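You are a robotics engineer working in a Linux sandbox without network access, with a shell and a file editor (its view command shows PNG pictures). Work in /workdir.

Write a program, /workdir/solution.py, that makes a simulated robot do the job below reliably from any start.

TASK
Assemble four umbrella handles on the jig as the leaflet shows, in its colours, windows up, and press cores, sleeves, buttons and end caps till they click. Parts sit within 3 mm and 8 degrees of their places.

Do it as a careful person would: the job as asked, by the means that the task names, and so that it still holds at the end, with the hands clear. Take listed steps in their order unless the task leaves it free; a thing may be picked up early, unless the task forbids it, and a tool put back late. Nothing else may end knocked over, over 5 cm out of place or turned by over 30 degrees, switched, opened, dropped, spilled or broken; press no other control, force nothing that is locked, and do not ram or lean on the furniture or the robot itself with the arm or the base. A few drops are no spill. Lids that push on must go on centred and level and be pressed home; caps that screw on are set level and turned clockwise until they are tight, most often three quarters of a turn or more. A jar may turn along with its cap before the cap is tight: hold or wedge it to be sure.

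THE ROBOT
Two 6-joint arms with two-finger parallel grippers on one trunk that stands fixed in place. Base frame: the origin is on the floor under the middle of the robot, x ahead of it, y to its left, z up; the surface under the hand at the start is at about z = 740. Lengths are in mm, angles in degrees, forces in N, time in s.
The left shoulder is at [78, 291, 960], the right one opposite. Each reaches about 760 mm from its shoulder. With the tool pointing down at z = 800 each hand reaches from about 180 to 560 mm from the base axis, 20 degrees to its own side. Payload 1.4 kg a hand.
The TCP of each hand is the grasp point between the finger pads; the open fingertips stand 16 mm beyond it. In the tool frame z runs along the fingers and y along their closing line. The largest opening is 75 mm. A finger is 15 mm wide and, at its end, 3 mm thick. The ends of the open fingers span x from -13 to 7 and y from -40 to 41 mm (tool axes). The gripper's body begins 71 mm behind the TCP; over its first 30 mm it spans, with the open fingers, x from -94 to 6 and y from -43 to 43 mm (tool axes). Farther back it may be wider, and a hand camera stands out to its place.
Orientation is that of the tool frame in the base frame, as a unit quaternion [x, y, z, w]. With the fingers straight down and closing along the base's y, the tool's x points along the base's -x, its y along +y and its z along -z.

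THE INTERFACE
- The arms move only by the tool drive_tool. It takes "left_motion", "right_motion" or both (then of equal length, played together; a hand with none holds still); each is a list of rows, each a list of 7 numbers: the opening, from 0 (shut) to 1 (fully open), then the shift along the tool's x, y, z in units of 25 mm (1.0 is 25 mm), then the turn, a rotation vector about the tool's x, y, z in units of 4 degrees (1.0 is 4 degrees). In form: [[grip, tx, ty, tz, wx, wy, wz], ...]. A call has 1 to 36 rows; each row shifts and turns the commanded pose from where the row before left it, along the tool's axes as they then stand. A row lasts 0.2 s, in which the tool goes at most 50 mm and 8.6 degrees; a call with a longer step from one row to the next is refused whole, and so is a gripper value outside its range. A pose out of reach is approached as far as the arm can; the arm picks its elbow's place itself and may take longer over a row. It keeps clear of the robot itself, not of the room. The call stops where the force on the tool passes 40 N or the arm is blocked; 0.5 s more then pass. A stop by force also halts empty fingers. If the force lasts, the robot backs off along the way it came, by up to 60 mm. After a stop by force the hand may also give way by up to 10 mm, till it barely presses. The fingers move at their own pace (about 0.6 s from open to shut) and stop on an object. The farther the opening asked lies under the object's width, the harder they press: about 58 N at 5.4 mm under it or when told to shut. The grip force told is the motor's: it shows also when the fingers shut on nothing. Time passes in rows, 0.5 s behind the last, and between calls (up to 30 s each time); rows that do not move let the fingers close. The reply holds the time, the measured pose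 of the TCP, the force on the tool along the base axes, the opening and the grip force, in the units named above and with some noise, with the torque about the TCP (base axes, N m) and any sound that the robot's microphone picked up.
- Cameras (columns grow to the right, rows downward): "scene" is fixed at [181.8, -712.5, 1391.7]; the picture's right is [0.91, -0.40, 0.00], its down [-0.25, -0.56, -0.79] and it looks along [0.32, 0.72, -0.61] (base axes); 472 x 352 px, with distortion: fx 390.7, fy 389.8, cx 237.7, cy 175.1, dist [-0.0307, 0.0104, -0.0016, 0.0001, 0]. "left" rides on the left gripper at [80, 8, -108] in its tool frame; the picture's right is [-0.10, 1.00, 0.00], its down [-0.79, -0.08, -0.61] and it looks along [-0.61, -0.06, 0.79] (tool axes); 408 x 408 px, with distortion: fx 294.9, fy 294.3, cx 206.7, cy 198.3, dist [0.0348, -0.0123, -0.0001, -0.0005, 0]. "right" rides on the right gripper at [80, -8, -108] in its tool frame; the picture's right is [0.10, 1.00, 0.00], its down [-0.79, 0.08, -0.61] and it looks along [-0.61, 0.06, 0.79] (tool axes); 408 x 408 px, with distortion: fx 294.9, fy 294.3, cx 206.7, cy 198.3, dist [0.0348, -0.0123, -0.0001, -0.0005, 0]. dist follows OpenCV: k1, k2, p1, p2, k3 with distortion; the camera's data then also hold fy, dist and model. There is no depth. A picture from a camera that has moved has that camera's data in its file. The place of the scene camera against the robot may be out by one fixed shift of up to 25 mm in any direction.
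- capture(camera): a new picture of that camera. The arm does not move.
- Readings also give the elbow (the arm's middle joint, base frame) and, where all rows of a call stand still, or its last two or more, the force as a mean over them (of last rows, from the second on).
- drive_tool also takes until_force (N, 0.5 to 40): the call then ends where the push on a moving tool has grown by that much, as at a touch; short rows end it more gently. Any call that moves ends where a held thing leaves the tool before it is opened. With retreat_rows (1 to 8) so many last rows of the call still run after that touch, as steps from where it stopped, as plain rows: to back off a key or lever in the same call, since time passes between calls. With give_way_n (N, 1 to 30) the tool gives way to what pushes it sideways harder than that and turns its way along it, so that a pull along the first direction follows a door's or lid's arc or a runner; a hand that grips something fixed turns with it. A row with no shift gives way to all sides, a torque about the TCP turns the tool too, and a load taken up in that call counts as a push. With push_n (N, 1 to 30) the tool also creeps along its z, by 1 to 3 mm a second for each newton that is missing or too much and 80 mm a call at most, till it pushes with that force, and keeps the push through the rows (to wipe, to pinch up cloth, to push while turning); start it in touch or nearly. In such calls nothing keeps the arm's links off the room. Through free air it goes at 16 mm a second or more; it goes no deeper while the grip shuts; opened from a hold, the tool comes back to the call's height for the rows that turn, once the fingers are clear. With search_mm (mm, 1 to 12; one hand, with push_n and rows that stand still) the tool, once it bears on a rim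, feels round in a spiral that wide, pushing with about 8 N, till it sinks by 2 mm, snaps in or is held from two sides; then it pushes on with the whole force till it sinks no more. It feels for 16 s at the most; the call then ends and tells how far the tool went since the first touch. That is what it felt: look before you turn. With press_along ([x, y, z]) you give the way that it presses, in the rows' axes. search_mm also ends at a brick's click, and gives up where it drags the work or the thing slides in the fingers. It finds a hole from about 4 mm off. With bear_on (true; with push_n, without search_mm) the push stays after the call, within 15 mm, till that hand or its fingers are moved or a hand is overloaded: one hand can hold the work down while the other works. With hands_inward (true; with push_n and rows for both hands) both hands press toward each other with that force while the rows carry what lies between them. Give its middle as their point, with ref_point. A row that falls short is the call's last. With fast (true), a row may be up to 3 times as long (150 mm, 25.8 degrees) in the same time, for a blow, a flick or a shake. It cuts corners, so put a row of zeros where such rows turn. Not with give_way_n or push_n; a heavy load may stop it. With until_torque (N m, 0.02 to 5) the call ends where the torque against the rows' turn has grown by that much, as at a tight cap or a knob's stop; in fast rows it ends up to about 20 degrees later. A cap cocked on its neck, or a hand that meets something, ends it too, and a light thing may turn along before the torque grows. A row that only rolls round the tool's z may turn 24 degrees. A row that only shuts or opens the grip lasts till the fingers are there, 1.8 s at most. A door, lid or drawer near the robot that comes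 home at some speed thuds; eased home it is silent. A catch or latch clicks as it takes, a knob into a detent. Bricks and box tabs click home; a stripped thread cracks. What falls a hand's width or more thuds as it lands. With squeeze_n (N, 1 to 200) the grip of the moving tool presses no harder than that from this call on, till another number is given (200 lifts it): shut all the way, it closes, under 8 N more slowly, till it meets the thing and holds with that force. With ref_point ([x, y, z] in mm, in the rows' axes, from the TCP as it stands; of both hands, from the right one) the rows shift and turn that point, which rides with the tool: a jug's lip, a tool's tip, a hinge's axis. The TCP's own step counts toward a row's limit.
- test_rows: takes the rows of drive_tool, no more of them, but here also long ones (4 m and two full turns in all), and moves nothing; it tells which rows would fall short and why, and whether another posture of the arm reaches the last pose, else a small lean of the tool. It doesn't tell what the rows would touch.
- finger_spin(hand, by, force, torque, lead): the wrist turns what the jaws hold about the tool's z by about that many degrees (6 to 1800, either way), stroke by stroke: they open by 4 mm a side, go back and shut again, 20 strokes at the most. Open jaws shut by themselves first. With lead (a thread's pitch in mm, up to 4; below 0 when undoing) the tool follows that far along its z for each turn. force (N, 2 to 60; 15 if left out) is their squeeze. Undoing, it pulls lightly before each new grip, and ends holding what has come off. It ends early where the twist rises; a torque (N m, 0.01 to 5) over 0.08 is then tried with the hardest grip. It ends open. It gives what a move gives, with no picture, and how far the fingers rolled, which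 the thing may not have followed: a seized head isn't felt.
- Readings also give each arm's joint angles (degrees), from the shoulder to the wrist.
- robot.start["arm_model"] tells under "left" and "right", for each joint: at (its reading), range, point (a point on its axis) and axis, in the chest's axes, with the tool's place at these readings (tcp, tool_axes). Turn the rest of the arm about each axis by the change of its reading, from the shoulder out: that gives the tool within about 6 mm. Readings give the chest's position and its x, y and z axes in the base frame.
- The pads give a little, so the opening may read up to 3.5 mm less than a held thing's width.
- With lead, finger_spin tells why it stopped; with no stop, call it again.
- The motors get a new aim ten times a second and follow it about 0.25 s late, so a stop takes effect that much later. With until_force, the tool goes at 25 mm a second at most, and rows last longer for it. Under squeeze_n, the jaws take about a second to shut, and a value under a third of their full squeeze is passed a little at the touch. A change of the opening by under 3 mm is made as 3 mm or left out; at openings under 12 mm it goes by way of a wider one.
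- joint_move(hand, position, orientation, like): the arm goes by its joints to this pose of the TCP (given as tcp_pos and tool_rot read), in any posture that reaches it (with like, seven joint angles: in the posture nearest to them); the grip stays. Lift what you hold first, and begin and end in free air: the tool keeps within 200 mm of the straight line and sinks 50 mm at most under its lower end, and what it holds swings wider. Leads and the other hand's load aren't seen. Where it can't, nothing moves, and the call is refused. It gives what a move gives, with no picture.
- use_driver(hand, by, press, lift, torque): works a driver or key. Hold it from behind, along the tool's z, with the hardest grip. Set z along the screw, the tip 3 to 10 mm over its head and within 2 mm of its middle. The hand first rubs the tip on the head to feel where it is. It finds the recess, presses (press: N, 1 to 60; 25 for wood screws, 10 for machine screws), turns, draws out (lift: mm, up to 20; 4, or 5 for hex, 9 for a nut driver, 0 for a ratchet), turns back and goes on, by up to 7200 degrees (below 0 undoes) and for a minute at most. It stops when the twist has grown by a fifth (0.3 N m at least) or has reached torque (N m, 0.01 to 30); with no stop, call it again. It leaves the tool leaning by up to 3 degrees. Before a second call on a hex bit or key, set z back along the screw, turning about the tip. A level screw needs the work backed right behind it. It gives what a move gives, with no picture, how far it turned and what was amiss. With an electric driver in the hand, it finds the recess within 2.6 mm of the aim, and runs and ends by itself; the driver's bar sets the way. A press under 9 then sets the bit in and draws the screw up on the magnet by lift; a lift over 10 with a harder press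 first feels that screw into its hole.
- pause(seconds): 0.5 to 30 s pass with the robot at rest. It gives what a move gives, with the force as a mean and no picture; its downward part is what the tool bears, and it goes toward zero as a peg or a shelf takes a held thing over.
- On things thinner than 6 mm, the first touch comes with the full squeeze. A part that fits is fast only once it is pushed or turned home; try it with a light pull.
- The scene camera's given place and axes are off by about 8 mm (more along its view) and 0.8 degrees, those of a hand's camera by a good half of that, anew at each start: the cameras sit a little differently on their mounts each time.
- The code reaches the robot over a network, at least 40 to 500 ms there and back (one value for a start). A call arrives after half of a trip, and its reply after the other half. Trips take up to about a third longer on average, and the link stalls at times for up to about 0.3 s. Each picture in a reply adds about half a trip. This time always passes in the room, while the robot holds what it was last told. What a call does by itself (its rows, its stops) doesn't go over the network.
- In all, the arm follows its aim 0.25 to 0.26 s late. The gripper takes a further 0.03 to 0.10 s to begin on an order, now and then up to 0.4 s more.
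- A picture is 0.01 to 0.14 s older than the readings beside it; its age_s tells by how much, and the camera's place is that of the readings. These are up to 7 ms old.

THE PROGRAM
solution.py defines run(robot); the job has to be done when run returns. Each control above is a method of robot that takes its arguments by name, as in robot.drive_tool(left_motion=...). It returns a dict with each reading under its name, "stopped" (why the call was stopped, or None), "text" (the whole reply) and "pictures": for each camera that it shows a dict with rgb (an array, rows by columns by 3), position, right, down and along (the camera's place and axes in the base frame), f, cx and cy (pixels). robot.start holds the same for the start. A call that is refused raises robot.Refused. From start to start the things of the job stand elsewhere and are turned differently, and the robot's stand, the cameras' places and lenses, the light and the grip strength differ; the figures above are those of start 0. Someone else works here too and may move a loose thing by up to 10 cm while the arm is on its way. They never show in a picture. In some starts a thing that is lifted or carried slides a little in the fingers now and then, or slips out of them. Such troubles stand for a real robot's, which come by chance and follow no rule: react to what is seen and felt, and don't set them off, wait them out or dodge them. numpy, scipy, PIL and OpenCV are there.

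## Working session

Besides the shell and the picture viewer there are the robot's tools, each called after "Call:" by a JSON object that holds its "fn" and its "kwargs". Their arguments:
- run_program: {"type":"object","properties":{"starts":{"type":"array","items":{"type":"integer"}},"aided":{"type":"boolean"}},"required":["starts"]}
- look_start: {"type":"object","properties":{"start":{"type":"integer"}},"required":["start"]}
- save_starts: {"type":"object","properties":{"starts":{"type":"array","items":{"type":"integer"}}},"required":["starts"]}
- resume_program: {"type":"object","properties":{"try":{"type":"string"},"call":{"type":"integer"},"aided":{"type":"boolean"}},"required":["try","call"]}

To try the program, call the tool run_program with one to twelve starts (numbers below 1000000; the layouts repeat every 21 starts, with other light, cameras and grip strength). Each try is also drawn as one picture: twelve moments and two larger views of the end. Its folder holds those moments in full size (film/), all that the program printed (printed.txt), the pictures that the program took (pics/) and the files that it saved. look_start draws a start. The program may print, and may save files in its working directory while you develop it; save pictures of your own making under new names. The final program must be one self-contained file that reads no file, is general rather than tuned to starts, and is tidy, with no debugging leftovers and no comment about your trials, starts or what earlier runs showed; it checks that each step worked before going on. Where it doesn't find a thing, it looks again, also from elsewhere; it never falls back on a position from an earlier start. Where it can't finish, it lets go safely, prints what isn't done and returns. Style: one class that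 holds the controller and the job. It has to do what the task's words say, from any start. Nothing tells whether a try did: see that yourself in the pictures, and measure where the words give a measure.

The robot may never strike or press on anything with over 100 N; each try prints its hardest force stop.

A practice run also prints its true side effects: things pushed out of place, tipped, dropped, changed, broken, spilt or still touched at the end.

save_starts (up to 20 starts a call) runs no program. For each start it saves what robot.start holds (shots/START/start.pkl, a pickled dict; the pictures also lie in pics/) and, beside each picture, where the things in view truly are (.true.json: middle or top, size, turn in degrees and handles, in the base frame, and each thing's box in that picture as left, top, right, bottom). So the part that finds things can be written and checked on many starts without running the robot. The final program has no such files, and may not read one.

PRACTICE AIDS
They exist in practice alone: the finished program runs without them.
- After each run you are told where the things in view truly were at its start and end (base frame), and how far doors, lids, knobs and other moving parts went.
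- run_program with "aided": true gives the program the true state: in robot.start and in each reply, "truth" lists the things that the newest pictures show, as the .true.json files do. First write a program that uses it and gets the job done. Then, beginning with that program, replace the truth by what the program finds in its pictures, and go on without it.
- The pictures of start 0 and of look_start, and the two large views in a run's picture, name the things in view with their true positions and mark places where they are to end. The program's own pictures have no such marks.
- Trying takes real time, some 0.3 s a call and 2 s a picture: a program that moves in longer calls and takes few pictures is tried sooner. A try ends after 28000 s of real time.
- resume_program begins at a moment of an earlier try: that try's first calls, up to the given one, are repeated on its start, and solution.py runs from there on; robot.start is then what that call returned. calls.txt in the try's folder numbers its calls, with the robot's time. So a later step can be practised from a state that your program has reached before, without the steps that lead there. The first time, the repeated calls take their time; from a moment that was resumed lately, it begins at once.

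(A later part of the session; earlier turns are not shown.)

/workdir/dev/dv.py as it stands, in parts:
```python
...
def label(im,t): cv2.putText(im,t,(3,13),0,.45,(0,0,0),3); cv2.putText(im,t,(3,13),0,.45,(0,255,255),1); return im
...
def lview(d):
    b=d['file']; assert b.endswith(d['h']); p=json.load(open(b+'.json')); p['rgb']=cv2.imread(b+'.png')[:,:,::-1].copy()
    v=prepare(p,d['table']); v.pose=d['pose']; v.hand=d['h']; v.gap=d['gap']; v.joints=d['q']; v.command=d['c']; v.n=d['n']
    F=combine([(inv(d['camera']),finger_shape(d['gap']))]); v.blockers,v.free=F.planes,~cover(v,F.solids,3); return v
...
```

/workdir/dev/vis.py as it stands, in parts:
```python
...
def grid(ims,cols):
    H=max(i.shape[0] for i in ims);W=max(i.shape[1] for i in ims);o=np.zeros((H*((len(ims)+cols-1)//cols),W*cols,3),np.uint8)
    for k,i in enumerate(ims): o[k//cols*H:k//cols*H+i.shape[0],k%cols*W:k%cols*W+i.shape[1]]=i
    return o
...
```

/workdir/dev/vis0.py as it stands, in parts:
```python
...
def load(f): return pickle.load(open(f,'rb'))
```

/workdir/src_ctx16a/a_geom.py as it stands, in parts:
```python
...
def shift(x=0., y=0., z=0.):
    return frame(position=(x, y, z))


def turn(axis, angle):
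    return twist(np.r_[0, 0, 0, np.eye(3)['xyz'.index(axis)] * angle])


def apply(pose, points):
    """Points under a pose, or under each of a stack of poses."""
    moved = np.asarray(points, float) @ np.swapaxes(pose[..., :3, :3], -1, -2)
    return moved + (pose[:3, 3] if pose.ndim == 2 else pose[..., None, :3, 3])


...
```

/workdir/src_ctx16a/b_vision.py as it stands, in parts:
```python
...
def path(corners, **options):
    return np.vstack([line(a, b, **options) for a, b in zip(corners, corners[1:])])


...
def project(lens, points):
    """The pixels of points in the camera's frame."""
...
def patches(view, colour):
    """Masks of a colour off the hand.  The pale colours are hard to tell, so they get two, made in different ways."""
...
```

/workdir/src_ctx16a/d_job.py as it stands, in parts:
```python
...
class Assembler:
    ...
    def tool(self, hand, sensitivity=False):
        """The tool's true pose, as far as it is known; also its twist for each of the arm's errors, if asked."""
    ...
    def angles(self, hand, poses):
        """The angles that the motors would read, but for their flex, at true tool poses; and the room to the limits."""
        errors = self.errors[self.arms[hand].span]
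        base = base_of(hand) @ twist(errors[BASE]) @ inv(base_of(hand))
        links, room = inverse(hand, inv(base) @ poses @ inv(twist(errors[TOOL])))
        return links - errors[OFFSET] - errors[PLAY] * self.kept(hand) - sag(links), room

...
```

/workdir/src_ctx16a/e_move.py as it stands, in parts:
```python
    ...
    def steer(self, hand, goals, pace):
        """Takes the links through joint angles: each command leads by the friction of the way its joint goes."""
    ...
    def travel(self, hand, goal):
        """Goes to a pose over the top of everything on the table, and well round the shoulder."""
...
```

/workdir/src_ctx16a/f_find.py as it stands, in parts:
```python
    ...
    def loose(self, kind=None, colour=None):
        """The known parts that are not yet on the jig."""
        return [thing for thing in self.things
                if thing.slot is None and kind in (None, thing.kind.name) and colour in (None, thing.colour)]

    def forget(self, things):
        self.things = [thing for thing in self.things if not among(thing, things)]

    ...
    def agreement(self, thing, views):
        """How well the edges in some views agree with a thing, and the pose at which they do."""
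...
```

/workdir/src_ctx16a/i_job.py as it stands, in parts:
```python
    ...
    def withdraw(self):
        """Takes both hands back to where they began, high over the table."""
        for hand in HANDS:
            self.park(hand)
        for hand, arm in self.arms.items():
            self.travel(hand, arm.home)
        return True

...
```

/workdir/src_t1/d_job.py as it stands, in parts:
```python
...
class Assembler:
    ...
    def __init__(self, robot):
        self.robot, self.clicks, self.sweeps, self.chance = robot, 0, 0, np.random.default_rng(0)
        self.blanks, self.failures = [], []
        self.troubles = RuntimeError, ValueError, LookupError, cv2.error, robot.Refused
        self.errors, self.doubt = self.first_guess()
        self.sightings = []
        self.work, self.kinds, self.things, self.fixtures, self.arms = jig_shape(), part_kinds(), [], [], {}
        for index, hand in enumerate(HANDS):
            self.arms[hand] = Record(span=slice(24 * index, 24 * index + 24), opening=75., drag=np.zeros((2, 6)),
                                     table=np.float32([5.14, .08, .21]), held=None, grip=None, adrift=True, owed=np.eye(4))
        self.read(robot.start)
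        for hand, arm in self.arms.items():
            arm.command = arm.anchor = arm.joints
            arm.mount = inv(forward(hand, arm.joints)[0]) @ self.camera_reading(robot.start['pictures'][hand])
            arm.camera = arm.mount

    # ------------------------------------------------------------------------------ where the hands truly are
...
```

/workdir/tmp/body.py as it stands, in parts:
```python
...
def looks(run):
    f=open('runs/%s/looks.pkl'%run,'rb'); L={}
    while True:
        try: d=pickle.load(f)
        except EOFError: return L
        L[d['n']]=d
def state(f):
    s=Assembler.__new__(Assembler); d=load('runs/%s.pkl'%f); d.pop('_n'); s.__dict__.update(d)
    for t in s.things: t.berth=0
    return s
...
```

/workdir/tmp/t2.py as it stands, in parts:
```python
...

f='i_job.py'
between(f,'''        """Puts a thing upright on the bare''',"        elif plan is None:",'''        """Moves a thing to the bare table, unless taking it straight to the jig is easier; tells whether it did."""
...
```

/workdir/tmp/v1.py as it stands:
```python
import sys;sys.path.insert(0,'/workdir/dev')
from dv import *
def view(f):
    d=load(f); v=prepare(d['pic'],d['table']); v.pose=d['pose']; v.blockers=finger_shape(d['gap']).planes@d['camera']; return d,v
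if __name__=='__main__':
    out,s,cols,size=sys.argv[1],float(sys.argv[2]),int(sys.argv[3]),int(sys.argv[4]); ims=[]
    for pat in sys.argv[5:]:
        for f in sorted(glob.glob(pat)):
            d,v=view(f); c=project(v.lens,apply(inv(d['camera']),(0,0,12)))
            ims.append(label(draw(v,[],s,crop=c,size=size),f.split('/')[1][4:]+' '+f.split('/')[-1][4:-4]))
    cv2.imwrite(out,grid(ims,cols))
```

```bash
cd /workdir && sed -n '1,/def rows/p' src/d_job.py; sed -n '/^# ---.*arm/,$p' src/a_geom.py
```

```text
# ---------------------------------------------------------------------------------- the robot

HANDS = ('left', 'right')
ROW_UNIT, ROW_GRAIN = np.repeat([[25, 4], [.1, .01]], 3, axis=1)    # of a row's shift in mm and its turn in degrees
FEELING = .1                                                # the pace of a move that may end in a touch
MOST_FORCE = 42.                                            # N
MOST_LAG = 27.5                                             # if a joint trails by more, the arm counts as blocked

# The soft joints, from the shoulder to the wrist.
STIFFNESS = np.array([80., 80, 80, 10, 10, 10])             # N m per radian
FRICTION = np.array([.38, .62, .2, .65, .67, .56])          # degrees by which a joint trails its command
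LEVER_FRICTION = np.array([0, .0011, .0009, .0022, 0, 0])   # more for each mm that the tool stands out from it
BEND_FRICTION = np.array([0, .008, .0045, 0, 0, 0])         # and for each degree that it is bent
EASE = np.array([.13, .22, .18, .29, .29, .27])             # so much less lag is left after a small step
KICK = np.array([.1, .4, .3, .5, .5, .5])                   # the brief extra lead that frees a joint
SCATTER = np.array([.08, .16, .2, .15, .1, .1])             # by how much a small step misses
SLACK = np.array([.14, .07, .1, .15, .15, .15])             # the play that no calibration foretells
SLACK_TRAVEL = np.array([.8, 8, 8, 8, 4, 4])                # the travel that renews it
FLEX = np.array([.3, .1, .07, .08, .15, .13])               # the share of a small lag that the motors don't read
SMALL_LAGS = np.array([[-.46, -1.54, -1.32, -.94, -.66, -.6], [.46, 1.43, .72, .72, .77, .66]])
LAG_AT_EASE = {'left': (-.03, -.1, -.22, 0, .01, .08), 'right': (0, -.4, .02, -.02, .1, .11)}

# The errors that are estimated: for each arm those of its joints' zeros, their play, its base and its tool;
# then that of the jig's place.
OFFSET, PLAY, BASE, TOOL = (slice(6 * i, 6 * i + 6) for i in range(4))
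JIG = slice(48, 54)
USUAL_ERRORS = np.r_[0, .3, .3, 0, 0, 0, np.zeros(6), 2.8, 0, -.7, 0, -.53, 0, 0, 0, -2, 0, -.1, 0]

# The workplace.
SAFE_HEIGHT = 826.                                          # over the jig, the holders and the parts
TABLE_SIDE = 603.                                           # how far to the left of the jig the room's wall stands
TRUNK_EDGE = np.array([161., 834])                          # x and z of the upper front edge of the robot's stand
SEARCH_MIDDLE = shift(500, 70, PEG_HEIGHT)                  # round which the jig is looked for
PLATE = plain([block(-74, 0, -160, 160, -42, -33.8)])       # the jig's plate, in the jig's frame
CELLS = np.array([[(x, y, TABLE + 5) for y in range(-560, 740, 3)] for x in range(170, 725, 3)])

# Poses of the tool: at rest and for pictures of the whole table (as `around` takes them), and for close looks.
PARKED = 260, 25, 950
SWEEP = ((260, -35, 930, -12, -45), (230, -28, 930, -12, 0), (230, 15, 930, -12, 0), (230, 45, 930, -12, 0),
         (370, 33, 940, 0, 0), (470, 26, 950, 18, 0), (470, 4, 950, 18, 0), (370, 8, 940, 0, 0), (370, -22, 940, 0, 0),
         (470, -18, 950, 18, 0), (435, -20, 885, 0, 90), (330, 0, 930, 0, 0), (300, 25, 930, 0, -45))
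OUTLOOKS = [turn('z', yaw) @ turn('y', -pitch) @ DOWN @ turn('z', roll)
            for yaw in range(-90, 91, 15) for pitch in range(-25, 46, 10) for roll in range(-90, 91, 45)]
ASIDES = np.array(list(product(np.arange(-4, 4.1, .25), repeat=2)))     # where a part may go in, from its seat


def base_of(hand):
    return shift(60, 300 if hand == 'left' else -300, 920)


def around(hand, radius, bearing, height, pitch=0., roll=0.):
    """A tool pose by its distance from the arm's base, its bearing toward the arm's own side and its lean outward."""
    pose = shift(60, -300, height) @ turn('z', -bearing) @ shift(radius) @ turn('y', -pitch) @ DOWN @ turn('z', -roll)
    return pose * MIRROR[hand]


def flex(lag):
    """How far the links trail the motors' readings when those trail their commands by so much."""
    return (FLEX - .04) * np.clip(lag, *SMALL_LAGS) + .04 * lag


def sag(joints):
    """How far the weight of the arm bends its shoulder and wrist beyond what the motors read."""
    return np.sin(np.radians(np.cumsum(joints * (0, 1, 1, 1, 0, 0), -1))) * (0, .48, 0, .75, 0, 0)


class Assembler:
    """The controller of both arms, and the job."""

    def __init__(self, robot):
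        self.robot = robot
        self.troubles = RuntimeError, ValueError, LookupError, cv2.error, robot.Refused
        self.chance = np.random.default_rng(0)          # varies views and places from one go to the next
        self.clicks = self.sweeps = 0                   # how many were heard, and made
        self.errors, self.doubt = self.first_guess()
        self.sightings = []                             # of the jig, till the arms are calibrated
        self.kinds = part_kinds()
        self.work = jig_shape()                         # the jig with what is on it
        self.things, self.fixtures = [], []             # the parts; the holders and what else stands about
        self.bare = self.top = self.wood = None         # the table's free cells, its outline, the holders' cells
        self.blanks, self.failures = [], []             # finds and grasps that came to nothing
        self.arms = {hand: Record(span=slice(24 * index, 24 * index + 24), opening=75., drag=np.zeros((2, 6)),
                                  table=np.float32([5.14, .08, .21]), held=None, grip=None, adrift=True, owed=np.eye(4))
                     for index, hand in enumerate(HANDS)}
        self.read(robot.start)
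        for hand, arm in self.arms.items():
            arm.command = arm.anchor = arm.joints
            arm.mount = inv(forward(hand, arm.joints)[0]) @ self.camera_reading(robot.start['pictures'][hand])
            arm.camera, arm.home = arm.mount, self.tool(hand)

    # ------------------------------------------------------------------------------ where the hands truly are

    @staticmethod
    def first_guess():
        """The errors before any picture, and their covariance; an arm's turn its tool more than they shift it."""
        sizes = np.r_[.45, .25, .55, 2.8, 1.5, 2.4, SLACK, 1, 1, 1.8, .18, .25, .01, .4, .25, 1.5, .12, .12, .3]
        doubts = []
        for hand in HANDS:
            pose, jacobian = forward(hand, np.array([0., 35, 86, 59, 90, 0]))
            mix = np.eye(24)
            mix[12:15, OFFSET] = -pose[:3, :3] @ jacobian[:3]
            doubts.append(mix @ np.diag(sizes ** 2) @ mix.T)
        return np.r_[USUAL_ERRORS, USUAL_ERRORS, np.zeros(6)], block_diag(*doubts, spread([50, 80, .5], [.05, .05, 8]))

    def tool(self, hand, sensitivity=False):
        """The tool's true pose, as far as it is known; also its twist for each of the arm's errors, if asked."""
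        arm = self.arms[hand]
        errors = self.errors[arm.span]
        links = self.links(hand) + errors[OFFSET] + errors[PLAY] * self.kept(hand) + sag(arm.joints)
        pose, jacobian = forward(hand, links)
        pose = base_of(hand) @ twist(errors[BASE]) @ inv(base_of(hand)) @ pose @ twist(errors[TOOL])
        if sensitivity:
            return pose, np.c_[jacobian, jacobian, adjoint(inv(pose) @ base_of(hand)), np.eye(6)]
        return pose

    def angles(self, hand, poses):
        """The angles that the motors would read, but for their flex, at true tool poses; and the room to the limits."""
        errors = self.errors[self.arms[hand].span]
        base = base_of(hand) @ twist(errors[BASE]) @ inv(base_of(hand))
        links, room = inverse(hand, inv(base) @ poses @ inv(twist(errors[TOOL])))
        return links - errors[OFFSET] - errors[PLAY] * self.kept(hand) - sag(links), room

    @property
    def jig(self):
        return SEARCH_MIDDLE @ twist(self.errors[JIG])

    def kept(self, hand):
        """The share of each joint's play that is still as it was at the hand's last picture."""
        arm = self.arms[hand]
        return np.exp(-np.maximum(np.abs(arm.joints - arm.anchor) - .08, 0) / SLACK_TRAVEL)

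    def note_joints(self, hand, joints):
        """Brings what is known of an arm's play up to the joint angles of a picture."""
        arm, keep = self.arms[hand], np.ones(len(self.errors))
        arm.joints = joints
        keep[arm.span][PLAY] = self.kept(hand)
        fresh = np.zeros(len(self.errors))
        fresh[arm.span][PLAY] = SLACK ** 2
        self.errors *= keep
        self.doubt = self.doubt * np.outer(keep, keep) + np.diag(fresh * (1 - keep ** 2))
        arm.anchor = joints

    def listen(self, reply):
        """Counts the click in a reply, if there is one."""
        self.clicks += 'snap' in str(reply.get('heard'))
        return reply

    def read(self, reply):
        """Takes in the readings of a reply."""
        for hand, arm in self.arms.items():
            joints = np.delete(reply[hand + '_joint angles'], 2)
            pose, jacobian = forward(hand, joints)
            miss = apply(inv(pose), reply[hand + '_tcp_pos'])
            arm.joints = joints + jacobian[:3].T @ np.linalg.solve(jacobian[:3] @ jacobian[:3].T + 2 * np.eye(3), miss)
            arm.gap = reply[hand + '_finger_gap']
        return self.listen(reply)

    # ------------------------------------------------------------------------------ looking

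    @staticmethod
    def camera_reading(picture):
        axes = np.c_[picture['right'], picture['down'], picture['along']]
        return frame(Rotation.from_matrix(axes).as_matrix(), picture['position'])

    def look(self, hand):
        """A new picture from a hand's camera, with what is needed to place it later."""
        arm = self.arms[hand]
        picture = self.listen(self.robot.capture(camera=hand))['pictures'][hand]
        self.note_joints(hand, inverse(hand, self.camera_reading(picture) @ inv(arm.mount))[0])
        view = prepare(picture, arm.table)
        view.hand, view.joints, view.command, view.gap = hand, arm.joints, arm.command, arm.gap
        self.place_view(view)
        return view

    def place_view(self, view):
        """Works out where a picture was taken from, and what the hand hides in it."""
        arm = self.arms[view.hand]
        now = arm.joints, arm.command
        arm.joints, arm.command = view.joints, view.command
        tool, view.sensitivity = self.tool(view.hand, True)
        arm.joints, arm.command = now
        view.pose = tool @ arm.camera
        fingers = combine([(inv(arm.camera), finger_shape(view.gap))])
        view.blockers, view.free = fingers.planes, ~cover(view, fingers.solids, 3)

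    def calibrate_camera(self, hand, views):
        """Finds where the camera sits on its hand from the fingers in its pictures."""
        arm, fingers = self.arms[hand], finger_shape(views[0].gap)
        nominal = inv(arm.mount)
        doubt = adjoint(arm.mount) @ spread([3, 3, 5.5], .35) @ adjoint(arm.mount).T
        views = [sharpen(prepare(view.lens, arm.table)) for view in views]
        pose = max((fit(view, fingers, nominal, doubt * 3, reach=24, start=shift(z=depth) @ nominal)
                    for view in views[:3] for depth in (-9, -3, 3, 9)), key=lambda result: result.support).pose
        for _ in range(2):
            results = [fit(view, fingers, pose, spread(3, 1), widths=(1.4, 1)) for view in views]
            information = sum(result.information for result in results) * 4 / len(views)
            pull = sum(result.information @ untwist(inv(pose) @ result.pose) for result in results) * 4 / len(views)
            pull += inv(doubt) @ untwist(inv(pose) @ nominal)
            pose = pose @ twist(np.linalg.solve(information + inv(doubt), pull))
        arm.camera = inv(pose)

    def balance_colours(self, hand, views):
        """Takes the commonest pale yellow on the table's plane for the table's tone in this camera."""
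        grid, tones = np.array(list(product(range(230, 640, 12), range(-450, 560, 12), [TABLE]))), []
        for view in views:
            points = apply(inv(view.pose), grid)
            pixels = project(view.lens, points)
            seen = (points[:, 2] > 50) & (pixels > 0).all(1) & (pixels < view.rgb.shape[0]).all(1)
            tones.append(sample(view.tone, pixels[None])[0][seen])
        tones = np.vstack(tones)
        tones = tones[(tones[:, 0] > -.4) & (norm(tones[:, 1:], axis=1) < .15)]
        middle = np.median(tones, axis=0)
        for _ in range(4):
            middle = np.median(tones[norm(tones[:, 1:] - middle[1:], axis=1) < .05], axis=0)
        self.arms[hand].table += middle
        for view in views:
            vars(view).update(vars(prepare(view.lens, self.arms[hand].table)))
            self.place_view(view)

    def find_jig(self, view):
        """Looks for the jig by the coloured labels on its wall; tells whether it was found."""
        self.note_joints(view.hand, view.joints)
        self.place_view(view)
        pose, slopes = self.expect_jig(view)
        doubt = slopes @ self.doubt @ slopes.T + spread(.5, .2)
        marks = []
        for y, colour, area in zip(PEGS, ('red', 'blue', 'pink', 'teal'), (60, 200, 200, 200)):
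            for blob in blobs(view, patches(view, colour)[0], PEG_HEIGHT + 14, .3 * area, 2 * area):
                if np.abs(blob.place - apply(self.jig, (0, y, 0))).max() < 170:
                    marks.append(((9.2, y, 14), blob.pixel, blob.place))
        pairs = [(a, b) for a, b in product(marks, marks)
                 if a[0][1] > b[0][1] and norm((a[2] - b[2]) / (a[0][1] - b[0][1]) - (0, 1, 0)) < .4]
        pairs.sort(key=lambda pair: pair[1][0][1] - pair[0][0][1])
        best, sharp = None, sharpen(view)
        for group in pairs[:8] + [(mark,) for mark in marks[:6]]:
            points, pixels = (np.array([mark[i] for mark in group]) for i in (0, 1))
            for roll in (0, -4, 4):
                start = pin(view, pose @ turn('x', roll), doubt, points, pixels)
                result = fit(sharp, self.work, pose, 2 * doubt, reach=5, widths=(5, 4, 3, 2, 1.4, 1, 1), start=start)
                if result.support > 80 and (best is None or result.quality > best.quality):
                    best = result
            if best and best.quality > .72:
                break
        if best is None or best.quality < .58:
            return False
        self.learn(view, best)
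        return True

    def expect_jig(self, view):
        """Where the jig should be in a view, and how that depends on the errors."""
        pose = inv(view.pose) @ self.jig
        slopes = np.zeros((6, len(self.errors)))
        slopes[:, self.arms[view.hand].span] = -adjoint(inv(self.arms[view.hand].camera @ pose)) @ view.sensitivity
        slopes[:, JIG] = np.eye(6)
        return pose, slopes

    def learn(self, view, result):
        """Corrects the errors by a fit of the jig; a surprise is put down to the joints' play."""
        noise = inv(result.information + 1e-4 * np.eye(6)) + spread(.1, .03)
        if self.sightings is not None:
            self.sightings.append((view, result.pose, noise))
            self.solve_errors()
        else:
            pose, slopes = self.expect_jig(view)
            miss, play = untwist(inv(pose) @ result.pose), np.zeros(len(self.errors))
            play[self.arms[view.hand].span][PLAY] = SLACK ** 2
            surprise = miss @ inv(slopes @ self.doubt @ slopes.T + noise) @ miss
            self.doubt += np.diag(play) * np.clip(surprise / 12 - 1, 0, 4)
            gain = self.doubt @ slopes.T @ inv(slopes @ self.doubt @ slopes.T + noise)
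            self.errors = self.errors + gain @ miss
            self.doubt = self.doubt - gain @ slopes @ self.doubt
            self.doubt = (self.doubt + self.doubt.T) / 2
        self.place_view(view)

    def solve_errors(self):
        """Works the errors out anew from all the sightings of the jig so far, with little weight on odd ones."""
        usual, doubt = self.first_guess()
        for stage in range(5):
            information = inv(doubt)
            pull = information @ (usual - self.errors)
            for view, seen, noise in self.sightings:
                self.place_view(view)
                pose, slopes = self.expect_jig(view)
                miss, play = untwist(inv(pose) @ seen), slopes[:, self.arms[view.hand].span][:, PLAY]
                weight = inv(noise + play @ np.diag(SLACK ** 2) @ play.T)
                weight /= 1 + (stage > 1) * miss @ weight @ miss / 24
                play[:] = 0
                information = information + slopes.T @ weight @ slopes
                pull = pull + slopes.T @ weight @ miss
            self.doubt = inv(information)
            self.errors = self.errors + self.doubt @ pull

    def sight_jig(self, view, blockers=None):
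        """Measures the jig in a view and learns from it; tells whether that worked."""
        pose, slopes = self.expect_jig(view)
        doubt = slopes @ self.doubt @ slopes.T * 3 + spread(.3, .1)
        edges = visible(view, pose, self.work, blockers)[0]
        if len(edges) < 60:
            return False
        jacobian = outline(view, pose, edges)[2]
        reach = min(40., 1.5 * np.sqrt(np.percentile(np.einsum('ij,jk,ik->i', jacobian, doubt, jacobian), 80)))
        widths, least = ((5, 4, 3, 2, 1.4, 1), .55) if reach > 12 else ((2.5, 2, 1.4, 1), .4)
        result = fit(sharpen(view), self.work, pose, doubt, blockers, reach, widths)
        if result.quality < least:
            return False
        self.learn(view, result)
        return True

    # ------------------------------------------------------------------------------ motors

    def rows(self, hand, commands):
# ---------------------------------------------------------------------------------- arms

MIRROR = {'right': np.ones((4, 4)), 'left': np.outer([1, -1, 1, 1], [1, -1, 1, 1])}
AXES = np.array([[0, 0, 1], [0, 1, 0], [0, 1, 0], [0, 1, 0], [1, 0, 0], [0, 1, 0]], float)
PIVOTS = np.array([[60, -300, 960], [80, -300, 960], [80, -300, 1224], [20, -300, 1469],
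                   [20, -300, 1543], [20, -300, 1543]], float)
TOOL_AT_ZERO = frame([[1, 0, 0], [0, 0, 1], [0, -1, 0]], (64, -133.7, 1543))
LOWEST_JOINTS = np.array([-70, -60, 36, -84, 20, -113])
HIGHEST_JOINTS = np.array([100, 110, 168, 84, 160, 113])
DOWN = turn('y', 180)


def forward(hand, joints):
    """The tool's pose, and its twist (in its own axes) for a degree of each joint."""
    pose, axes, pivots = np.eye(4), [], []
    for axis, pivot, angle in zip(AXES, PIVOTS, joints):
        axes.append(pose[:3, :3] @ axis)
        pivots.append(apply(pose, pivot))
        rotation = cv2.Rodrigues(axis * np.radians(angle))[0]
        pose = pose @ frame(rotation, pivot - rotation @ pivot)
    pose = pose @ TOOL_AT_ZERO
    shifts = np.radians(np.cross(axes, pose[:3, 3] - pivots)) @ pose[:3, :3]
    signs = MIRROR[hand][0, :3]
    jacobian = np.c_[shifts * signs, np.array(axes) @ pose[:3, :3] * signs * signs[1]].T
    return pose * MIRROR[hand], jacobian


def inverse(hand, poses):
    """The joint angles for tool poses, and how many degrees they stay inside their limits."""
    poses = poses * MIRROR[hand]
    x, y, z, tip = (poses[..., :3, i] for i in range(4))
    wrist = tip - 44 * x - 166.3 * z - PIVOTS[0]
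    heading = np.arctan2(wrist[..., 1], wrist[..., 0])
    across = np.stack([-np.sin(heading), np.cos(heading), 0 * heading], -1)
    slope = np.arctan2(np.cos(heading) * z[..., 0] + np.sin(heading) * z[..., 1], z[..., 2])
    slope = (slope + np.pi / 2) % (2 * np.pi) - np.pi / 2
    out = np.hypot(wrist[..., 0], wrist[..., 1]) - 20 - 74 * np.sin(slope)
    up = wrist[..., 2] - 74 * np.cos(slope)
    upper, fore, kink = 264, np.hypot(60, 245), np.arctan2(60, 245)
    stretch = (out ** 2 + up ** 2 - upper ** 2 - fore ** 2) / (2 * upper * fore)
    bend = np.arccos(np.clip(stretch, -1, .96))
    shoulder = np.arctan2(out, up) - np.arctan2(fore * np.sin(bend), upper + fore * np.cos(bend))
    joints = np.degrees(np.stack([
        heading, shoulder, bend + kink, slope - shoulder - bend - kink,
        np.arccos(np.clip((across * z).sum(-1), -1, 1)),
        np.arctan2((across * x).sum(-1), (across * y).sum(-1))], -1))
    room = np.minimum(joints - LOWEST_JOINTS, HIGHEST_JOINTS - joints).min(-1)
    return joints, room - 60 * np.maximum(stretch - .96, 0)
```

```bash
cd /workdir && cat > tmp/wd1.py <<'E'
from v1 import *
np.set_printoptions(precision=1,suppress=True,linewidth=200)
for st,n in ((631,1288),(641,1230),(650,None)):
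    import glob
    f=sorted(glob.glob(f'runs/065_start{st}/state_*.pkl'))[-1]
    s=state('065',st,int(f[-8:-4]))
    for h,a in s.arms.items():
        print(st,h,'home',a.home[:3,3],s.angles(h,a.home),'now',a.joints,s.tool(h)[:3,3])
    start=pickle.load(open(f'runs/065_start{st}/start.pkl','rb'))
    print(start['left_joint angles'],start['right_joint angles'])
    print([j['range'] for j in start['arm_model']['left']['joints']] if 'joints' in start['arm_model']['left'] else start['arm_model']['left'])
E
python tmp/wd1.py 2>&1 | cut -c1-400
```

```text
631 left home [ 315.2  241.5 1030.5] (array([11.1, 11.2, 81.4, 90.8, 90.9, 10.1]), np.float64(-3.3511001354705883)) now [ 7.2  2.5 93.9 86.9 91.9  8.8] [ 282.8  268.4 1018.9]
631 right home [ 288.2 -421.2  975.5] (array([-24.8,   4. , 101.4,  72.8,  90.4, -24.6]), np.float64(8.335227119135837)) now [-25.8   4.1 106.5  67.1  90.6  -1.2] [ 290.5 -408.   952. ]
[11.2, 7.7, 0.0, 85.0, 87.0, 90.0, 11.0] [-24.1, 6.2, 0.0, 99.4, 75.2, 90.1, -23.6]
{'at': [11.21, 7.65, 0.0, 85.03, 87.03, 90.04, 11.03], 'range': [[-148.0, 173.0], [-88.0, 118.0], [0.0, 0.0], [2.0, 175.0], [-88.0, 88.0], [2.0, 178.0], [-118.0, 118.0]], 'point': [[60.0, 300.0, -40.9], [79.6, 296.1, 0.0], [79.6, 296.1, 0.0], [114.1, 289.3, 261.6], [356.9, 241.1, 310.1], [396.0, 233.4, 236.3], [357.5, 241.1, 200.8]], 'axis': [[0.0, 0.0, -1.0], [0.1944, 0.9809, 0.0], [0.0, 0.0, 0.0
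641 left home [ 301.9  141.7 1023.4] (array([28.2, 15.2, 78. , 89.6, 90.4, 28.9]), np.float64(-3.0532504048977245)) now [27.   0.3 94.8 86.4 90.4 27.9] [ 250.3  174.4 1023.7]
641 right home [ 317.1 -104.   977.7] (array([33.6, 18.7, 83.4, 77.3, 90.8, 33.2]), np.float64(6.580815388749102)) now [-24.5   6.5 104.5  68.2  91.8   0.8] [ 295.8 -410.9  952.1]
[28.9, 12.5, 0.0, 80.9, 86.4, 89.4, 28.3] [33.1, 18.8, 0.0, 83.2, 77.6, 89.4, 32.5]
{'at': [28.87, 12.47, 0.0, 80.93, 86.41, 89.4, 28.33], 'range': [[-148.0, 173.0], [-88.0, 118.0], [0.0, 0.0], [2.0, 175.0], [-88.0, 88.0], [2.0, 178.0], [-118.0, 118.0]], 'point': [[60.0, 300.0, -40.9], [77.5, 290.3, 0.0], [77.5, 290.3, 0.0], [127.4, 262.8, 257.8], [344.7, 143.0, 303.2], [379.5, 123.8, 229.3], [344.9, 142.5, 193.9]], 'axis': [[0.0, 0.0, -1.0], [0.4829, 0.8757, 0.0], [0.0, 0.0, 0.0
650 left home [307.4 129.6 977.4] (array([29.9, 14.2, 89.3, 76.6, 88.9, 30. ]), np.float64(7.673426441880281)) now [30.1 14.  89.3 76.7 89.1 30. ] [306.6 129.9 978.7]
650 right home [ 246.4 -117.1 1029.1] (array([37.9,  5.2, 88.2, 86.4, 88.1, 37.4]), np.float64(-2.6181105068705506)) now [37.9  4.6 89.  86.2 88.1 37.5] [ 244.7 -119.3 1028.7]
[30.3, 14.0, 0.0, 89.6, 76.2, 89.4, 29.7] [38.4, 5.5, 0.0, 87.8, 86.6, 89.4, 37.7]
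{'at': [30.28, 13.98, 0.0, 89.58, 76.23, 89.43, 29.72], 'range': [[-148.0, 173.0], [-88.0, 118.0], [0.0, 0.0], [2.0, 175.0], [-88.0, 88.0], [2.0, 178.0], [-118.0, 118.0]], 'point': [[60.0, 300.0, -40.9], [77.3, 289.9, 0.0], [77.3, 289.9, 0.0], [132.3, 257.7, 256.2], [350.2, 130.6, 257.1], [384.5, 110.5, 183.2], [350.4, 130.1, 147.8]], 'axis': [[0.0, 0.0, -1.0], [0.5042, 0.8636, 0.0], [0.0, 0.0, 0.
```

```bash
cd /workdir && python - <<'E'
import sys; sys.path.insert(0,'tmp'); from ed1 import *
sub('d_job.py',"            arm.command = arm.anchor = arm.joints\n","            arm.command = arm.anchor = arm.home = arm.joints\n")
sub('d_job.py',"            arm.camera, arm.home = arm.mount, self.tool(hand)\n","            arm.camera = arm.mount\n")
sub('i_job.py',"            self.travel(hand, arm.home)\n","            self.steer(hand, [arm.home], .5)\n")
E
grep -v -E "jig\[" runs/065_start645/out.txt | sed -E 's/ +/ /g' | awk '/cor.* 0  *call|== core/{exit} {print}' | grep -v -E "core|sleeve| cap " | cut -c1-200 | head -70; cat runs/065_start645/printed.txt | head -5; ls runs/065_start645 | head -30
```

```text
 find_jig left True (525 117 782) yaw -2 tilt 0
 find_jig right True (524 119 782) yaw -1 tilt 0
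STOCK call 75 fixtures [[314.0, 304.0, 745.0], [358.0, -251.0, 745.0], [354.0, -120.0, 745.0], 'tray (469 -190 750) yaw -0 tilt 1', [522.0, 478.0, 745.0], [698.0, 728.0, 880.0], [734.0, 70.0, 880.0]]
 beige catch (346 -23 753) yaw -179 tilt 2 s0.94
 beige catch (564 -405 753) yaw -138 tilt 1 s0.94
 beige catch (274 -276 753) yaw 48 tilt 1 s0.92
 beige catch (594 -330 753) yaw 87 tilt 2 s0.88
 red button (535 -243 744) yaw -1 tilt 2 s0.98
 white button (688 266 748) yaw 78 tilt 86 s0.53
 black button (512 217 752) yaw -89 tilt 3 s0.99
 yellow button (577 -120 744) yaw 36 tilt 3 s0.96
 inspect[75+12] white button (688 266 748) yaw 78 tilt 86 s0.53 -> NONE | no truth near
FIND_ALL False
STOCK call 138 fixtures [[342.0, 425.0, 745.0], [357.0, -206.0, 745.0], 'tray (467 -190 749) yaw 0 tilt 0', [523.0, 478.0, 745.0], [698.0, 727.0, 880.0], [734.0, 71.0, 880.0]]
 beige catch (564 -403 753) yaw 42 tilt 0 s0.95
 beige catch (346 -23 753) yaw 1 tilt 0 s0.94
 beige catch (595 -329 753) yaw -95 tilt 5 s0.89
 beige catch (273 -276 753) yaw -132 tilt 1 s0.84
 red button (535 -242 744) yaw 176 tilt 2 s0.99
 white button (514 97 756) yaw -152 tilt 90 s0.39
 black button (511 217 752) yaw 91 tilt 3 s0.87
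 yellow button (576 -120 744) yaw 34 tilt 1 s1.02
 inspect[138+12] white button (514 97 756) yaw -152 tilt 90 s0.39 -> (511 114 752) yaw 3 tilt 177 s0.56 | true white button (511 114 752) yaw 4.0 tilt 0
FIND_ALL True
== clear call 150 t 313 cpu 26 MB 309
 inspect[150+4] black button (511 217 752) yaw 91 tilt 3 s0.87 -> (511 217 751) yaw 91 tilt 3 s0.87 | true black button (511 216 752) yaw 90.0 tilt 0
 stage? black button (511 217 751) yaw 91 tilt 3 s0.87 direct None
 pick[154] left cost 17.2 w 19.2 open 27.2 [ -4.2 7.9 11.3 -26.6 -48.7 -66.8] tool [ 12. -49. 19.]
 locate[156] button True [ 0.09 -0.64 0.38 0.86 -1.7 0.86] | true black button (511 216 752) yaw 90.0 tilt 0
 locate[158] button True [ 0.02 0.16 0.34 -0.02 -1.49 -0.15] | true black button (511 216 752) yaw 90.0 tilt 0
 locate[160] button True [ 0.53 -0.94 -0.5 2.32 0.48 0.62] | true black button (511 216 752) yaw 90.0 tilt 0
 settle 1.09 in 6 
 grip[170] gap 15.6 Q 0.62 [ 0.31 -0.93 0.86 1.49 -0.61 0.04] 
 settle 0.44 in 1 
 STAGED black button (513 217 751) yaw 92 tilt 0 s0.87 call 177
 inspect[177+12] white button (511 114 752) yaw 3 tilt 177 s0.56 -> NONE | true white button (511 114 752) yaw 4.0 tilt 0
STOCK call 240 fixtures [[311.0, 416.0, 745.0], [358.0, -205.0, 745.0], 'tray (466 -191 751) yaw -0 tilt 0', [523.0, 479.0, 745.0], [712.0, 727.0, 880.0], [733.0, 100.0, 880.0]]
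 beige catch (564 -405 753) yaw -138 tilt 1 s0.96
 beige catch (347 -22 753) yaw -179 tilt 2 s0.95
 beige catch (274 -276 753) yaw 48 tilt 1 s0.90
 beige catch (595 -330 753) yaw 87 tilt 4 s0.87
 red button (536 -242 744) yaw -3 tilt 1 s1.00
 white button (660 151 761) yaw -12 tilt 50 s0.42
 black button (515 217 752) yaw 112 tilt 2 s0.85
 yellow button (575 -123 744) yaw 32 tilt 2 s1.01
 inspect[240+12] white button (660 151 761) yaw -12 tilt 50 s0.42 -> NONE | no truth near
FIND_ALL False
== clear call 252 t 521 cpu 47 MB 309
 inspect[252+4] black button (515 217 752) yaw 112 tilt 2 s0.85 -> (515 218 752) yaw 113 tilt 2 s0.85 | true black button (515 217 752) yaw 111.0 tilt 0
 stage? black button (515 218 752) yaw 113 tilt 2 s0.85 direct None
 pick[256] left cost 18.6 w 16.3 open 24.3 [ 0. 10.8 10.4 -37.5 -37.5 -84.2] tool [ 11. -49. 21.]
 locate[258] button True [-0.04 -0.24 -0. 0.63 -0.34 -0.81] | true black button (515 217 752) yaw 111.0 tilt 0
 locate[260] button True [ 0.03 0.33 0.53 -1.01 -0.16 0.45] | true black button (515 217 752) yaw 111.0 tilt 0
 locate[262] button True [ 0.14 -1.35 -0.55 0.97 0.05 0.17] | true black button (515 217 752) yaw 111.0 tilt 0
 settle 0.80 in 1 
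 grip[267] gap 15.4 Q 0.66 [-0. -0.23 -0.08 0.83 0.3 0.04] 
 settle 0.72 in 0 
 STAGED black button (336 56 745) yaw -1 tilt 0 s0.85 call 273
calls.txt
film
film.png
looks.pkl
out.txt
pics
printed.txt
solution.py
start.pkl
state_0150.pkl
state_0252.pkl
state_0273.pkl
state_0313.pkl
state_0362.pkl
state_0408.pkl
state_0451.pkl
state_0509.pkl
state_0531.pkl
state_0579.pkl
state_0616.pkl
state_0637.pkl
state_0676.pkl
state_0724.pkl
state_0763.pkl
state_0802.pkl
state_0840.pkl
state_0863.pkl
state_0924.pkl
state_0990.pkl
state_1054.pkl
```

```bash
cd /workdir && cat tmp/z.py; cat dev/dv.py | head -80; S=40 Z=4 COLS=6 python tmp/z.py 065:645:511,114,752:140,142,144,146,148,150,179,181,183,185,187,189
```

```text
# run:start:x,y,z:call,call..  zoomed crops round a point (program's own pose)
from v1 import *
ims=[]; S=float(os.environ.get('S',3)); Z=int(os.environ.get('Z',330))
for a in sys.argv[1:]:
    run,s,p,calls=a.split(':'); L=looks(run,int(s)); p=np.array(eval(p),float)
    for c in calls.split(','):
        n=min({d['n'] for d in L},key=lambda m:abs(m-int(c))); d=[d for d in L if d['n']==n][-1]; v=lview(d)
        ims.append(label(draw(v,[],S,crop=project(v.lens,apply(inv(d['pose']),p)),size=Z),'%s %d %s'%(s,n,d['h'])))
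cv2.imwrite('tmp/o.png',grid(ims,int(os.environ.get('COLS',4))))
import os; os.environ["OPENBLAS_NUM_THREADS"]="1"
import sys,pickle,glob,inspect,time
from prog import *
cv2.setNumThreads(1)
np.set_printoptions(precision=2,suppress=True,linewidth=200)
def load(f): return pickle.load(open(f,'rb'))
def campose(p): return frame(Rotation.from_matrix(np.c_[p['right'],p['down'],p['along']]).as_matrix(),p['position'])
NOM={'right':twist([80.37,-8.28,-107.76,-30.58,-27.75,81.13]),'left':twist([78.79,7.66,-107.94,-28.45,-31.37,91.8])}
def draw(v,items,s=2,gamma=True,crop=None,size=None):
    im=v.lens['rgb'][:,:,::-1]
    if gamma: im=(255*(im/255.)**.6).astype(np.uint8)
    im=cv2.resize(np.ascontiguousarray(im),None,fx=s,fy=s,interpolation=cv2.INTER_CUBIC)
    for it in items:
        T,m=it[:2]; col=it[2] if len(it)>2 else (0,255,0)
        e=visible(v,T,m,it[3] if len(it)>3 else None)[0]
        for u in project(v.lens,apply(T,e[:,:3])): cv2.circle(im,tuple(np.round(((u+.5)*s-.5)*16).astype(int)),11,col,-1,cv2.LINE_AA,4)
    if size:
        c=project(v.lens,items[0][0][:3,3]) if crop is None else np.array(crop)
        im=cv2.getRectSubPix(im,(size,size),tuple(map(float,c*s)))
    return np.ascontiguousarray(im[::-1,::-1])
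def grid(ims,cols):
    H=max(i.shape[0] for i in ims);W=max(i.shape[1] for i in ims);o=np.zeros((H*((len(ims)+cols-1)//cols),W*cols,3),np.uint8)
    for k,i in enumerate(ims): o[k//cols*H:k//cols*H+i.shape[0],k%cols*W:k%cols*W+i.shape[1]]=i
    return o
def label(im,t): cv2.putText(im,t,(3,13),0,.45,(0,0,0),3); cv2.putText(im,t,(3,13),0,.45,(0,255,255),1); return im
def shapefit(items,build,fixed=(),widths=(2,1.5,1,1,1),sd=1.,par=None):
    """items: dict(v,T,T0,cov,[blk]); optimises poses T and the keyword parameters of build"""
    p0={k:v.default for k,v in inspect.signature(build).parameters.items()}; p0.update(par or {}); par=dict(p0); names=[k for k in par if k not in fixed]; N=len(names)
    for w in widths:
        m=build(**par); ms=[build(**{**par,k:par[k]+1e-3}) for k in names]
        H=np.eye(N)/sd**2; g=np.array([p0[k]-par[k] for k in names])/sd**2; back=[]; allr=[]
        for d in items:
            v,T=d['v'],d['T']; e,ix=visible(v,T,m,d.get('blk'))
            if len(e)<8: continue
            u,n,Jp=outline(v,T,e); r,q=match(v,u,n,w); Js=[]
            for m2 in ms:
                if len(m2.edges)!=len(m.edges): Js.append(0*r); continue
                de=(m2.edges-m.edges)[ix]/1e-3; dirn=(e[:,:3]-m.edges[ix,:3])/np.where(e[:,6:7]==0,1,e[:,6:7])
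                Js.append((Jp[:,:3]*(de[:,:3]+dirn*de[:,6:7])).sum(1))
            Js=np.stack(Js,1); ww=e[:,7]*q/(1+(2*r/w)**2)/(.7*w)**2; I=inv(d['cov'])
            A=Jp.T@(Jp*ww[:,None])+I; B=Jp.T@(Js*ww[:,None]); b=Jp.T@(ww*r)+I@untwist(inv(T)@d['T0'])
            H+=Js.T@(Js*ww[:,None])-B.T@inv(A)@B; g+=Js.T@(ww*r)-B.T@inv(A)@b; back.append((d,A,B,b)); allr.append(np.c_[ix,r,q])
            d['Q']=e[:,7]@(q*np.exp(-.5*(r/.8)**2))/e[:,7].sum()
        s=np.linalg.solve(H,g)
        for k,x in zip(names,s): par[k]+=x
        for d,A,B,b in back: d['T']=d['T']@twist(np.linalg.solve(A,b-B@s))
    print(', '.join('%s=%.2f'%(k,par[k]) for k in par)); print('  sd',np.sqrt(np.diag(inv(H)))); print('  Q',np.percentile([d.get('Q',0) for d in items],[0,10,50,90]))
    return par,np.vstack(allr)
import json
def looks(run,s):
    L=[]
    with open(glob.glob(f'/workdir/runs/{run}_start{s}')[0]+'/looks.pkl','rb') as f:
        while True:
            try: L.append(pickle.load(f)); L[-1]['dir']=f'/workdir/runs/{run}_start{s}'
            except EOFError: break
    P=sorted([f[:-4] for f in glob.glob(L[0]['dir']+'/pics/*.png') if '/000_' not in f],key=lambda f:int(f.split('/')[-1].split('_')[0])); N=sorted({d['n'] for d in L}); P=P[len(P)-len(N):]
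    M=dict(zip(N,P))
    for d in L: d['file']=M[d['n']]
    return L
def lview(d):
    b=d['file']; assert b.endswith(d['h']); p=json.load(open(b+'.json')); p['rgb']=cv2.imread(b+'.png')[:,:,::-1].copy()
    v=prepare(p,d['table']); v.pose=d['pose']; v.hand=d['h']; v.gap=d['gap']; v.joints=d['q']; v.command=d['c']; v.n=d['n']
    F=combine([(inv(d['camera']),finger_shape(d['gap']))]); v.blockers,v.free=F.planes,~cover(v,F.solids,3); return v
def state(run,s,n):
    A=Assembler.__new__(Assembler); vars(A).update(load(f'/workdir/runs/{run}_start{s}/state_{n:04d}.pkl')); K=part_kinds()
    for k in K: vars(A.kinds[k]).update(vars(K[k]))
    return A
```

```bash
cd /workdir && S=2.5 Z=250 COLS=6 python tmp/z.py 065:645:511,114,752:140,142,144,146,148,150,179,181,183,185,187,189
```

```text
(no output)
```

View /workdir/tmp/o.png

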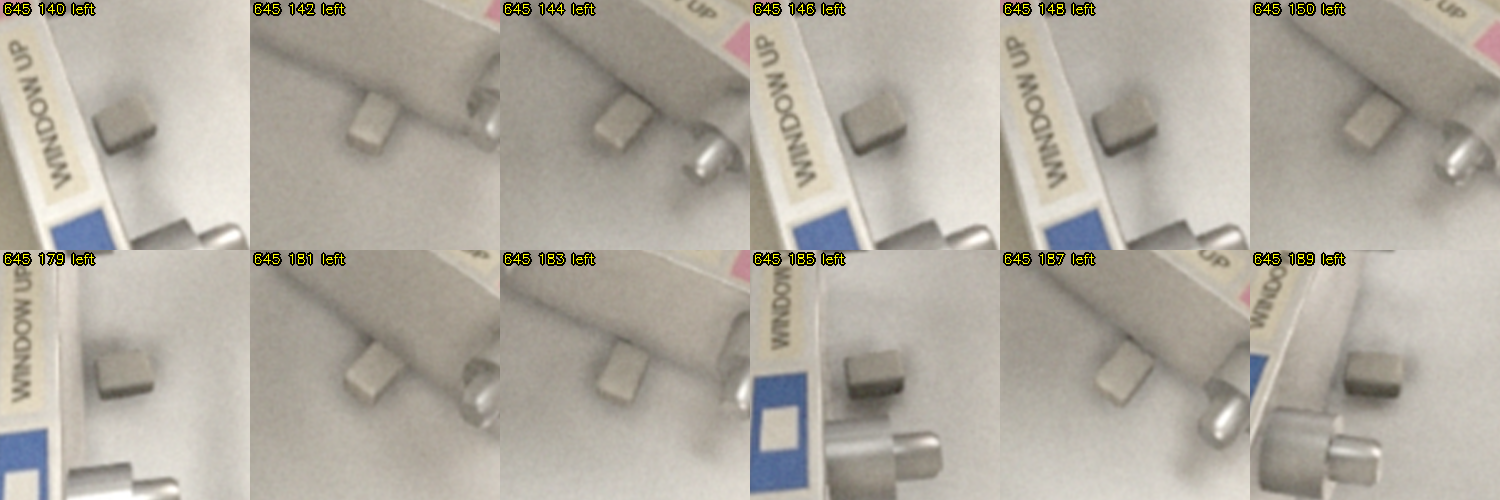

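```bash
cd /workdir && cat tmp/v1.py; cat > tmp/wb1.py <<'E'
from v1 import *
L=looks('065',645); s=state('065',645,150); kind=s.kinds['button']
ims=[]
P=shift(511,114,752.1)@turn('z',4)
s.forget(s.loose('button','white'))
for n in (140,142,144,179,181,183,185,189):
    d=[d for d in L if d['n']==n][-1]; v=lview(d)
    c=project(v.lens,apply(inv(v.pose),P[:3,3]))
    q,pose=s.agreement(Record(pose=P,kind=kind),[v])
    px=cv2.getRectSubPix(v.tone,(5,5),tuple(c)).mean((0,1)); bg=np.median(cv2.getRectSubPix(v.tone,(71,71),tuple(c)).reshape(-1,3),axis=0)
    print(n,'%.2f'%q,pose[:3,3],px,bg)
    for m in patches(v,'white'):
        im=cv2.resize(cv2.getRectSubPix(np.uint8(m)*255,(100,100),tuple(c)),None,fx=1.8,fy=1.8)[::-1,::-1]
        ims.append(label(np.ascontiguousarray(np.dstack([im]*3)),str(n)))
cv2.imwrite('tmp/o.png',grid(ims[::2]+ims[1::2],8))
E
python tmp/wb1.py; ls shots | head -50 | tr '\n' ' '; ls runs | sed 's/_start/ /' | awk '{print $1, $2, $2%21}' | awk '$3==15' | tr '\n' ';'
```

```text
import sys;sys.path.insert(0,'/workdir/dev')
from dv import *
def view(f):
    d=load(f); v=prepare(d['pic'],d['table']); v.pose=d['pose']; v.blockers=finger_shape(d['gap']).planes@d['camera']; return d,v
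if __name__=='__main__':
    out,s,cols,size=sys.argv[1],float(sys.argv[2]),int(sys.argv[3]),int(sys.argv[4]); ims=[]
    for pat in sys.argv[5:]:
        for f in sorted(glob.glob(pat)):
            d,v=view(f); c=project(v.lens,apply(inv(d['camera']),(0,0,12)))
            ims.append(label(draw(v,[],s,crop=c,size=size),f.split('/')[1][4:]+' '+f.split('/')[-1][4:-4]))
    cv2.imwrite(out,grid(ims,cols))
140 0.74 [511.14 114.11 752.31] [-0.43 -0.01 -0.11] [-0.02 -0.05 -0.16]
142 0.53 [510.9  114.39 751.83] [-0.3  -0.02 -0.1 ] [-0.32 -0.02 -0.13]
144 0.67 [511.18 114.32 751.84] [-0.44 -0.01 -0.08] [-0.43 -0.03 -0.13]
179 0.67 [511.09 114.2  752.85] [-0.4  -0.04 -0.1 ] [-0.08 -0.05 -0.16]
181 0.67 [510.64 114.14 751.73] [-0.36 -0.01 -0.1 ] [-0.36 -0.03 -0.13]
183 0.74 [510.8  113.56 751.89] [-0.41 -0.02 -0.09] [-0.33 -0.03 -0.14]
185 0.65 [511.32 113.9  751.92] [-0.5  -0.02 -0.11] [-0.11 -0.04 -0.16]
189 0.60 [511.16 114.24 752.31] [-0.47 -0.02 -0.1 ] [-0.11 -0.05 -0.16]
0 1 10 1003 11 110 12 123456 13 132 14 15 16 17 18 19 2 2004 21 22 23 24 25 3 30005 4 400006 42 43 44 5 5151 6 66 7 777 8 88 9 90909 011 15 15;025 36 15;027 57 15;028 78 15;032 99 15;048 225 15;056 50016 15;065 645 15;
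```

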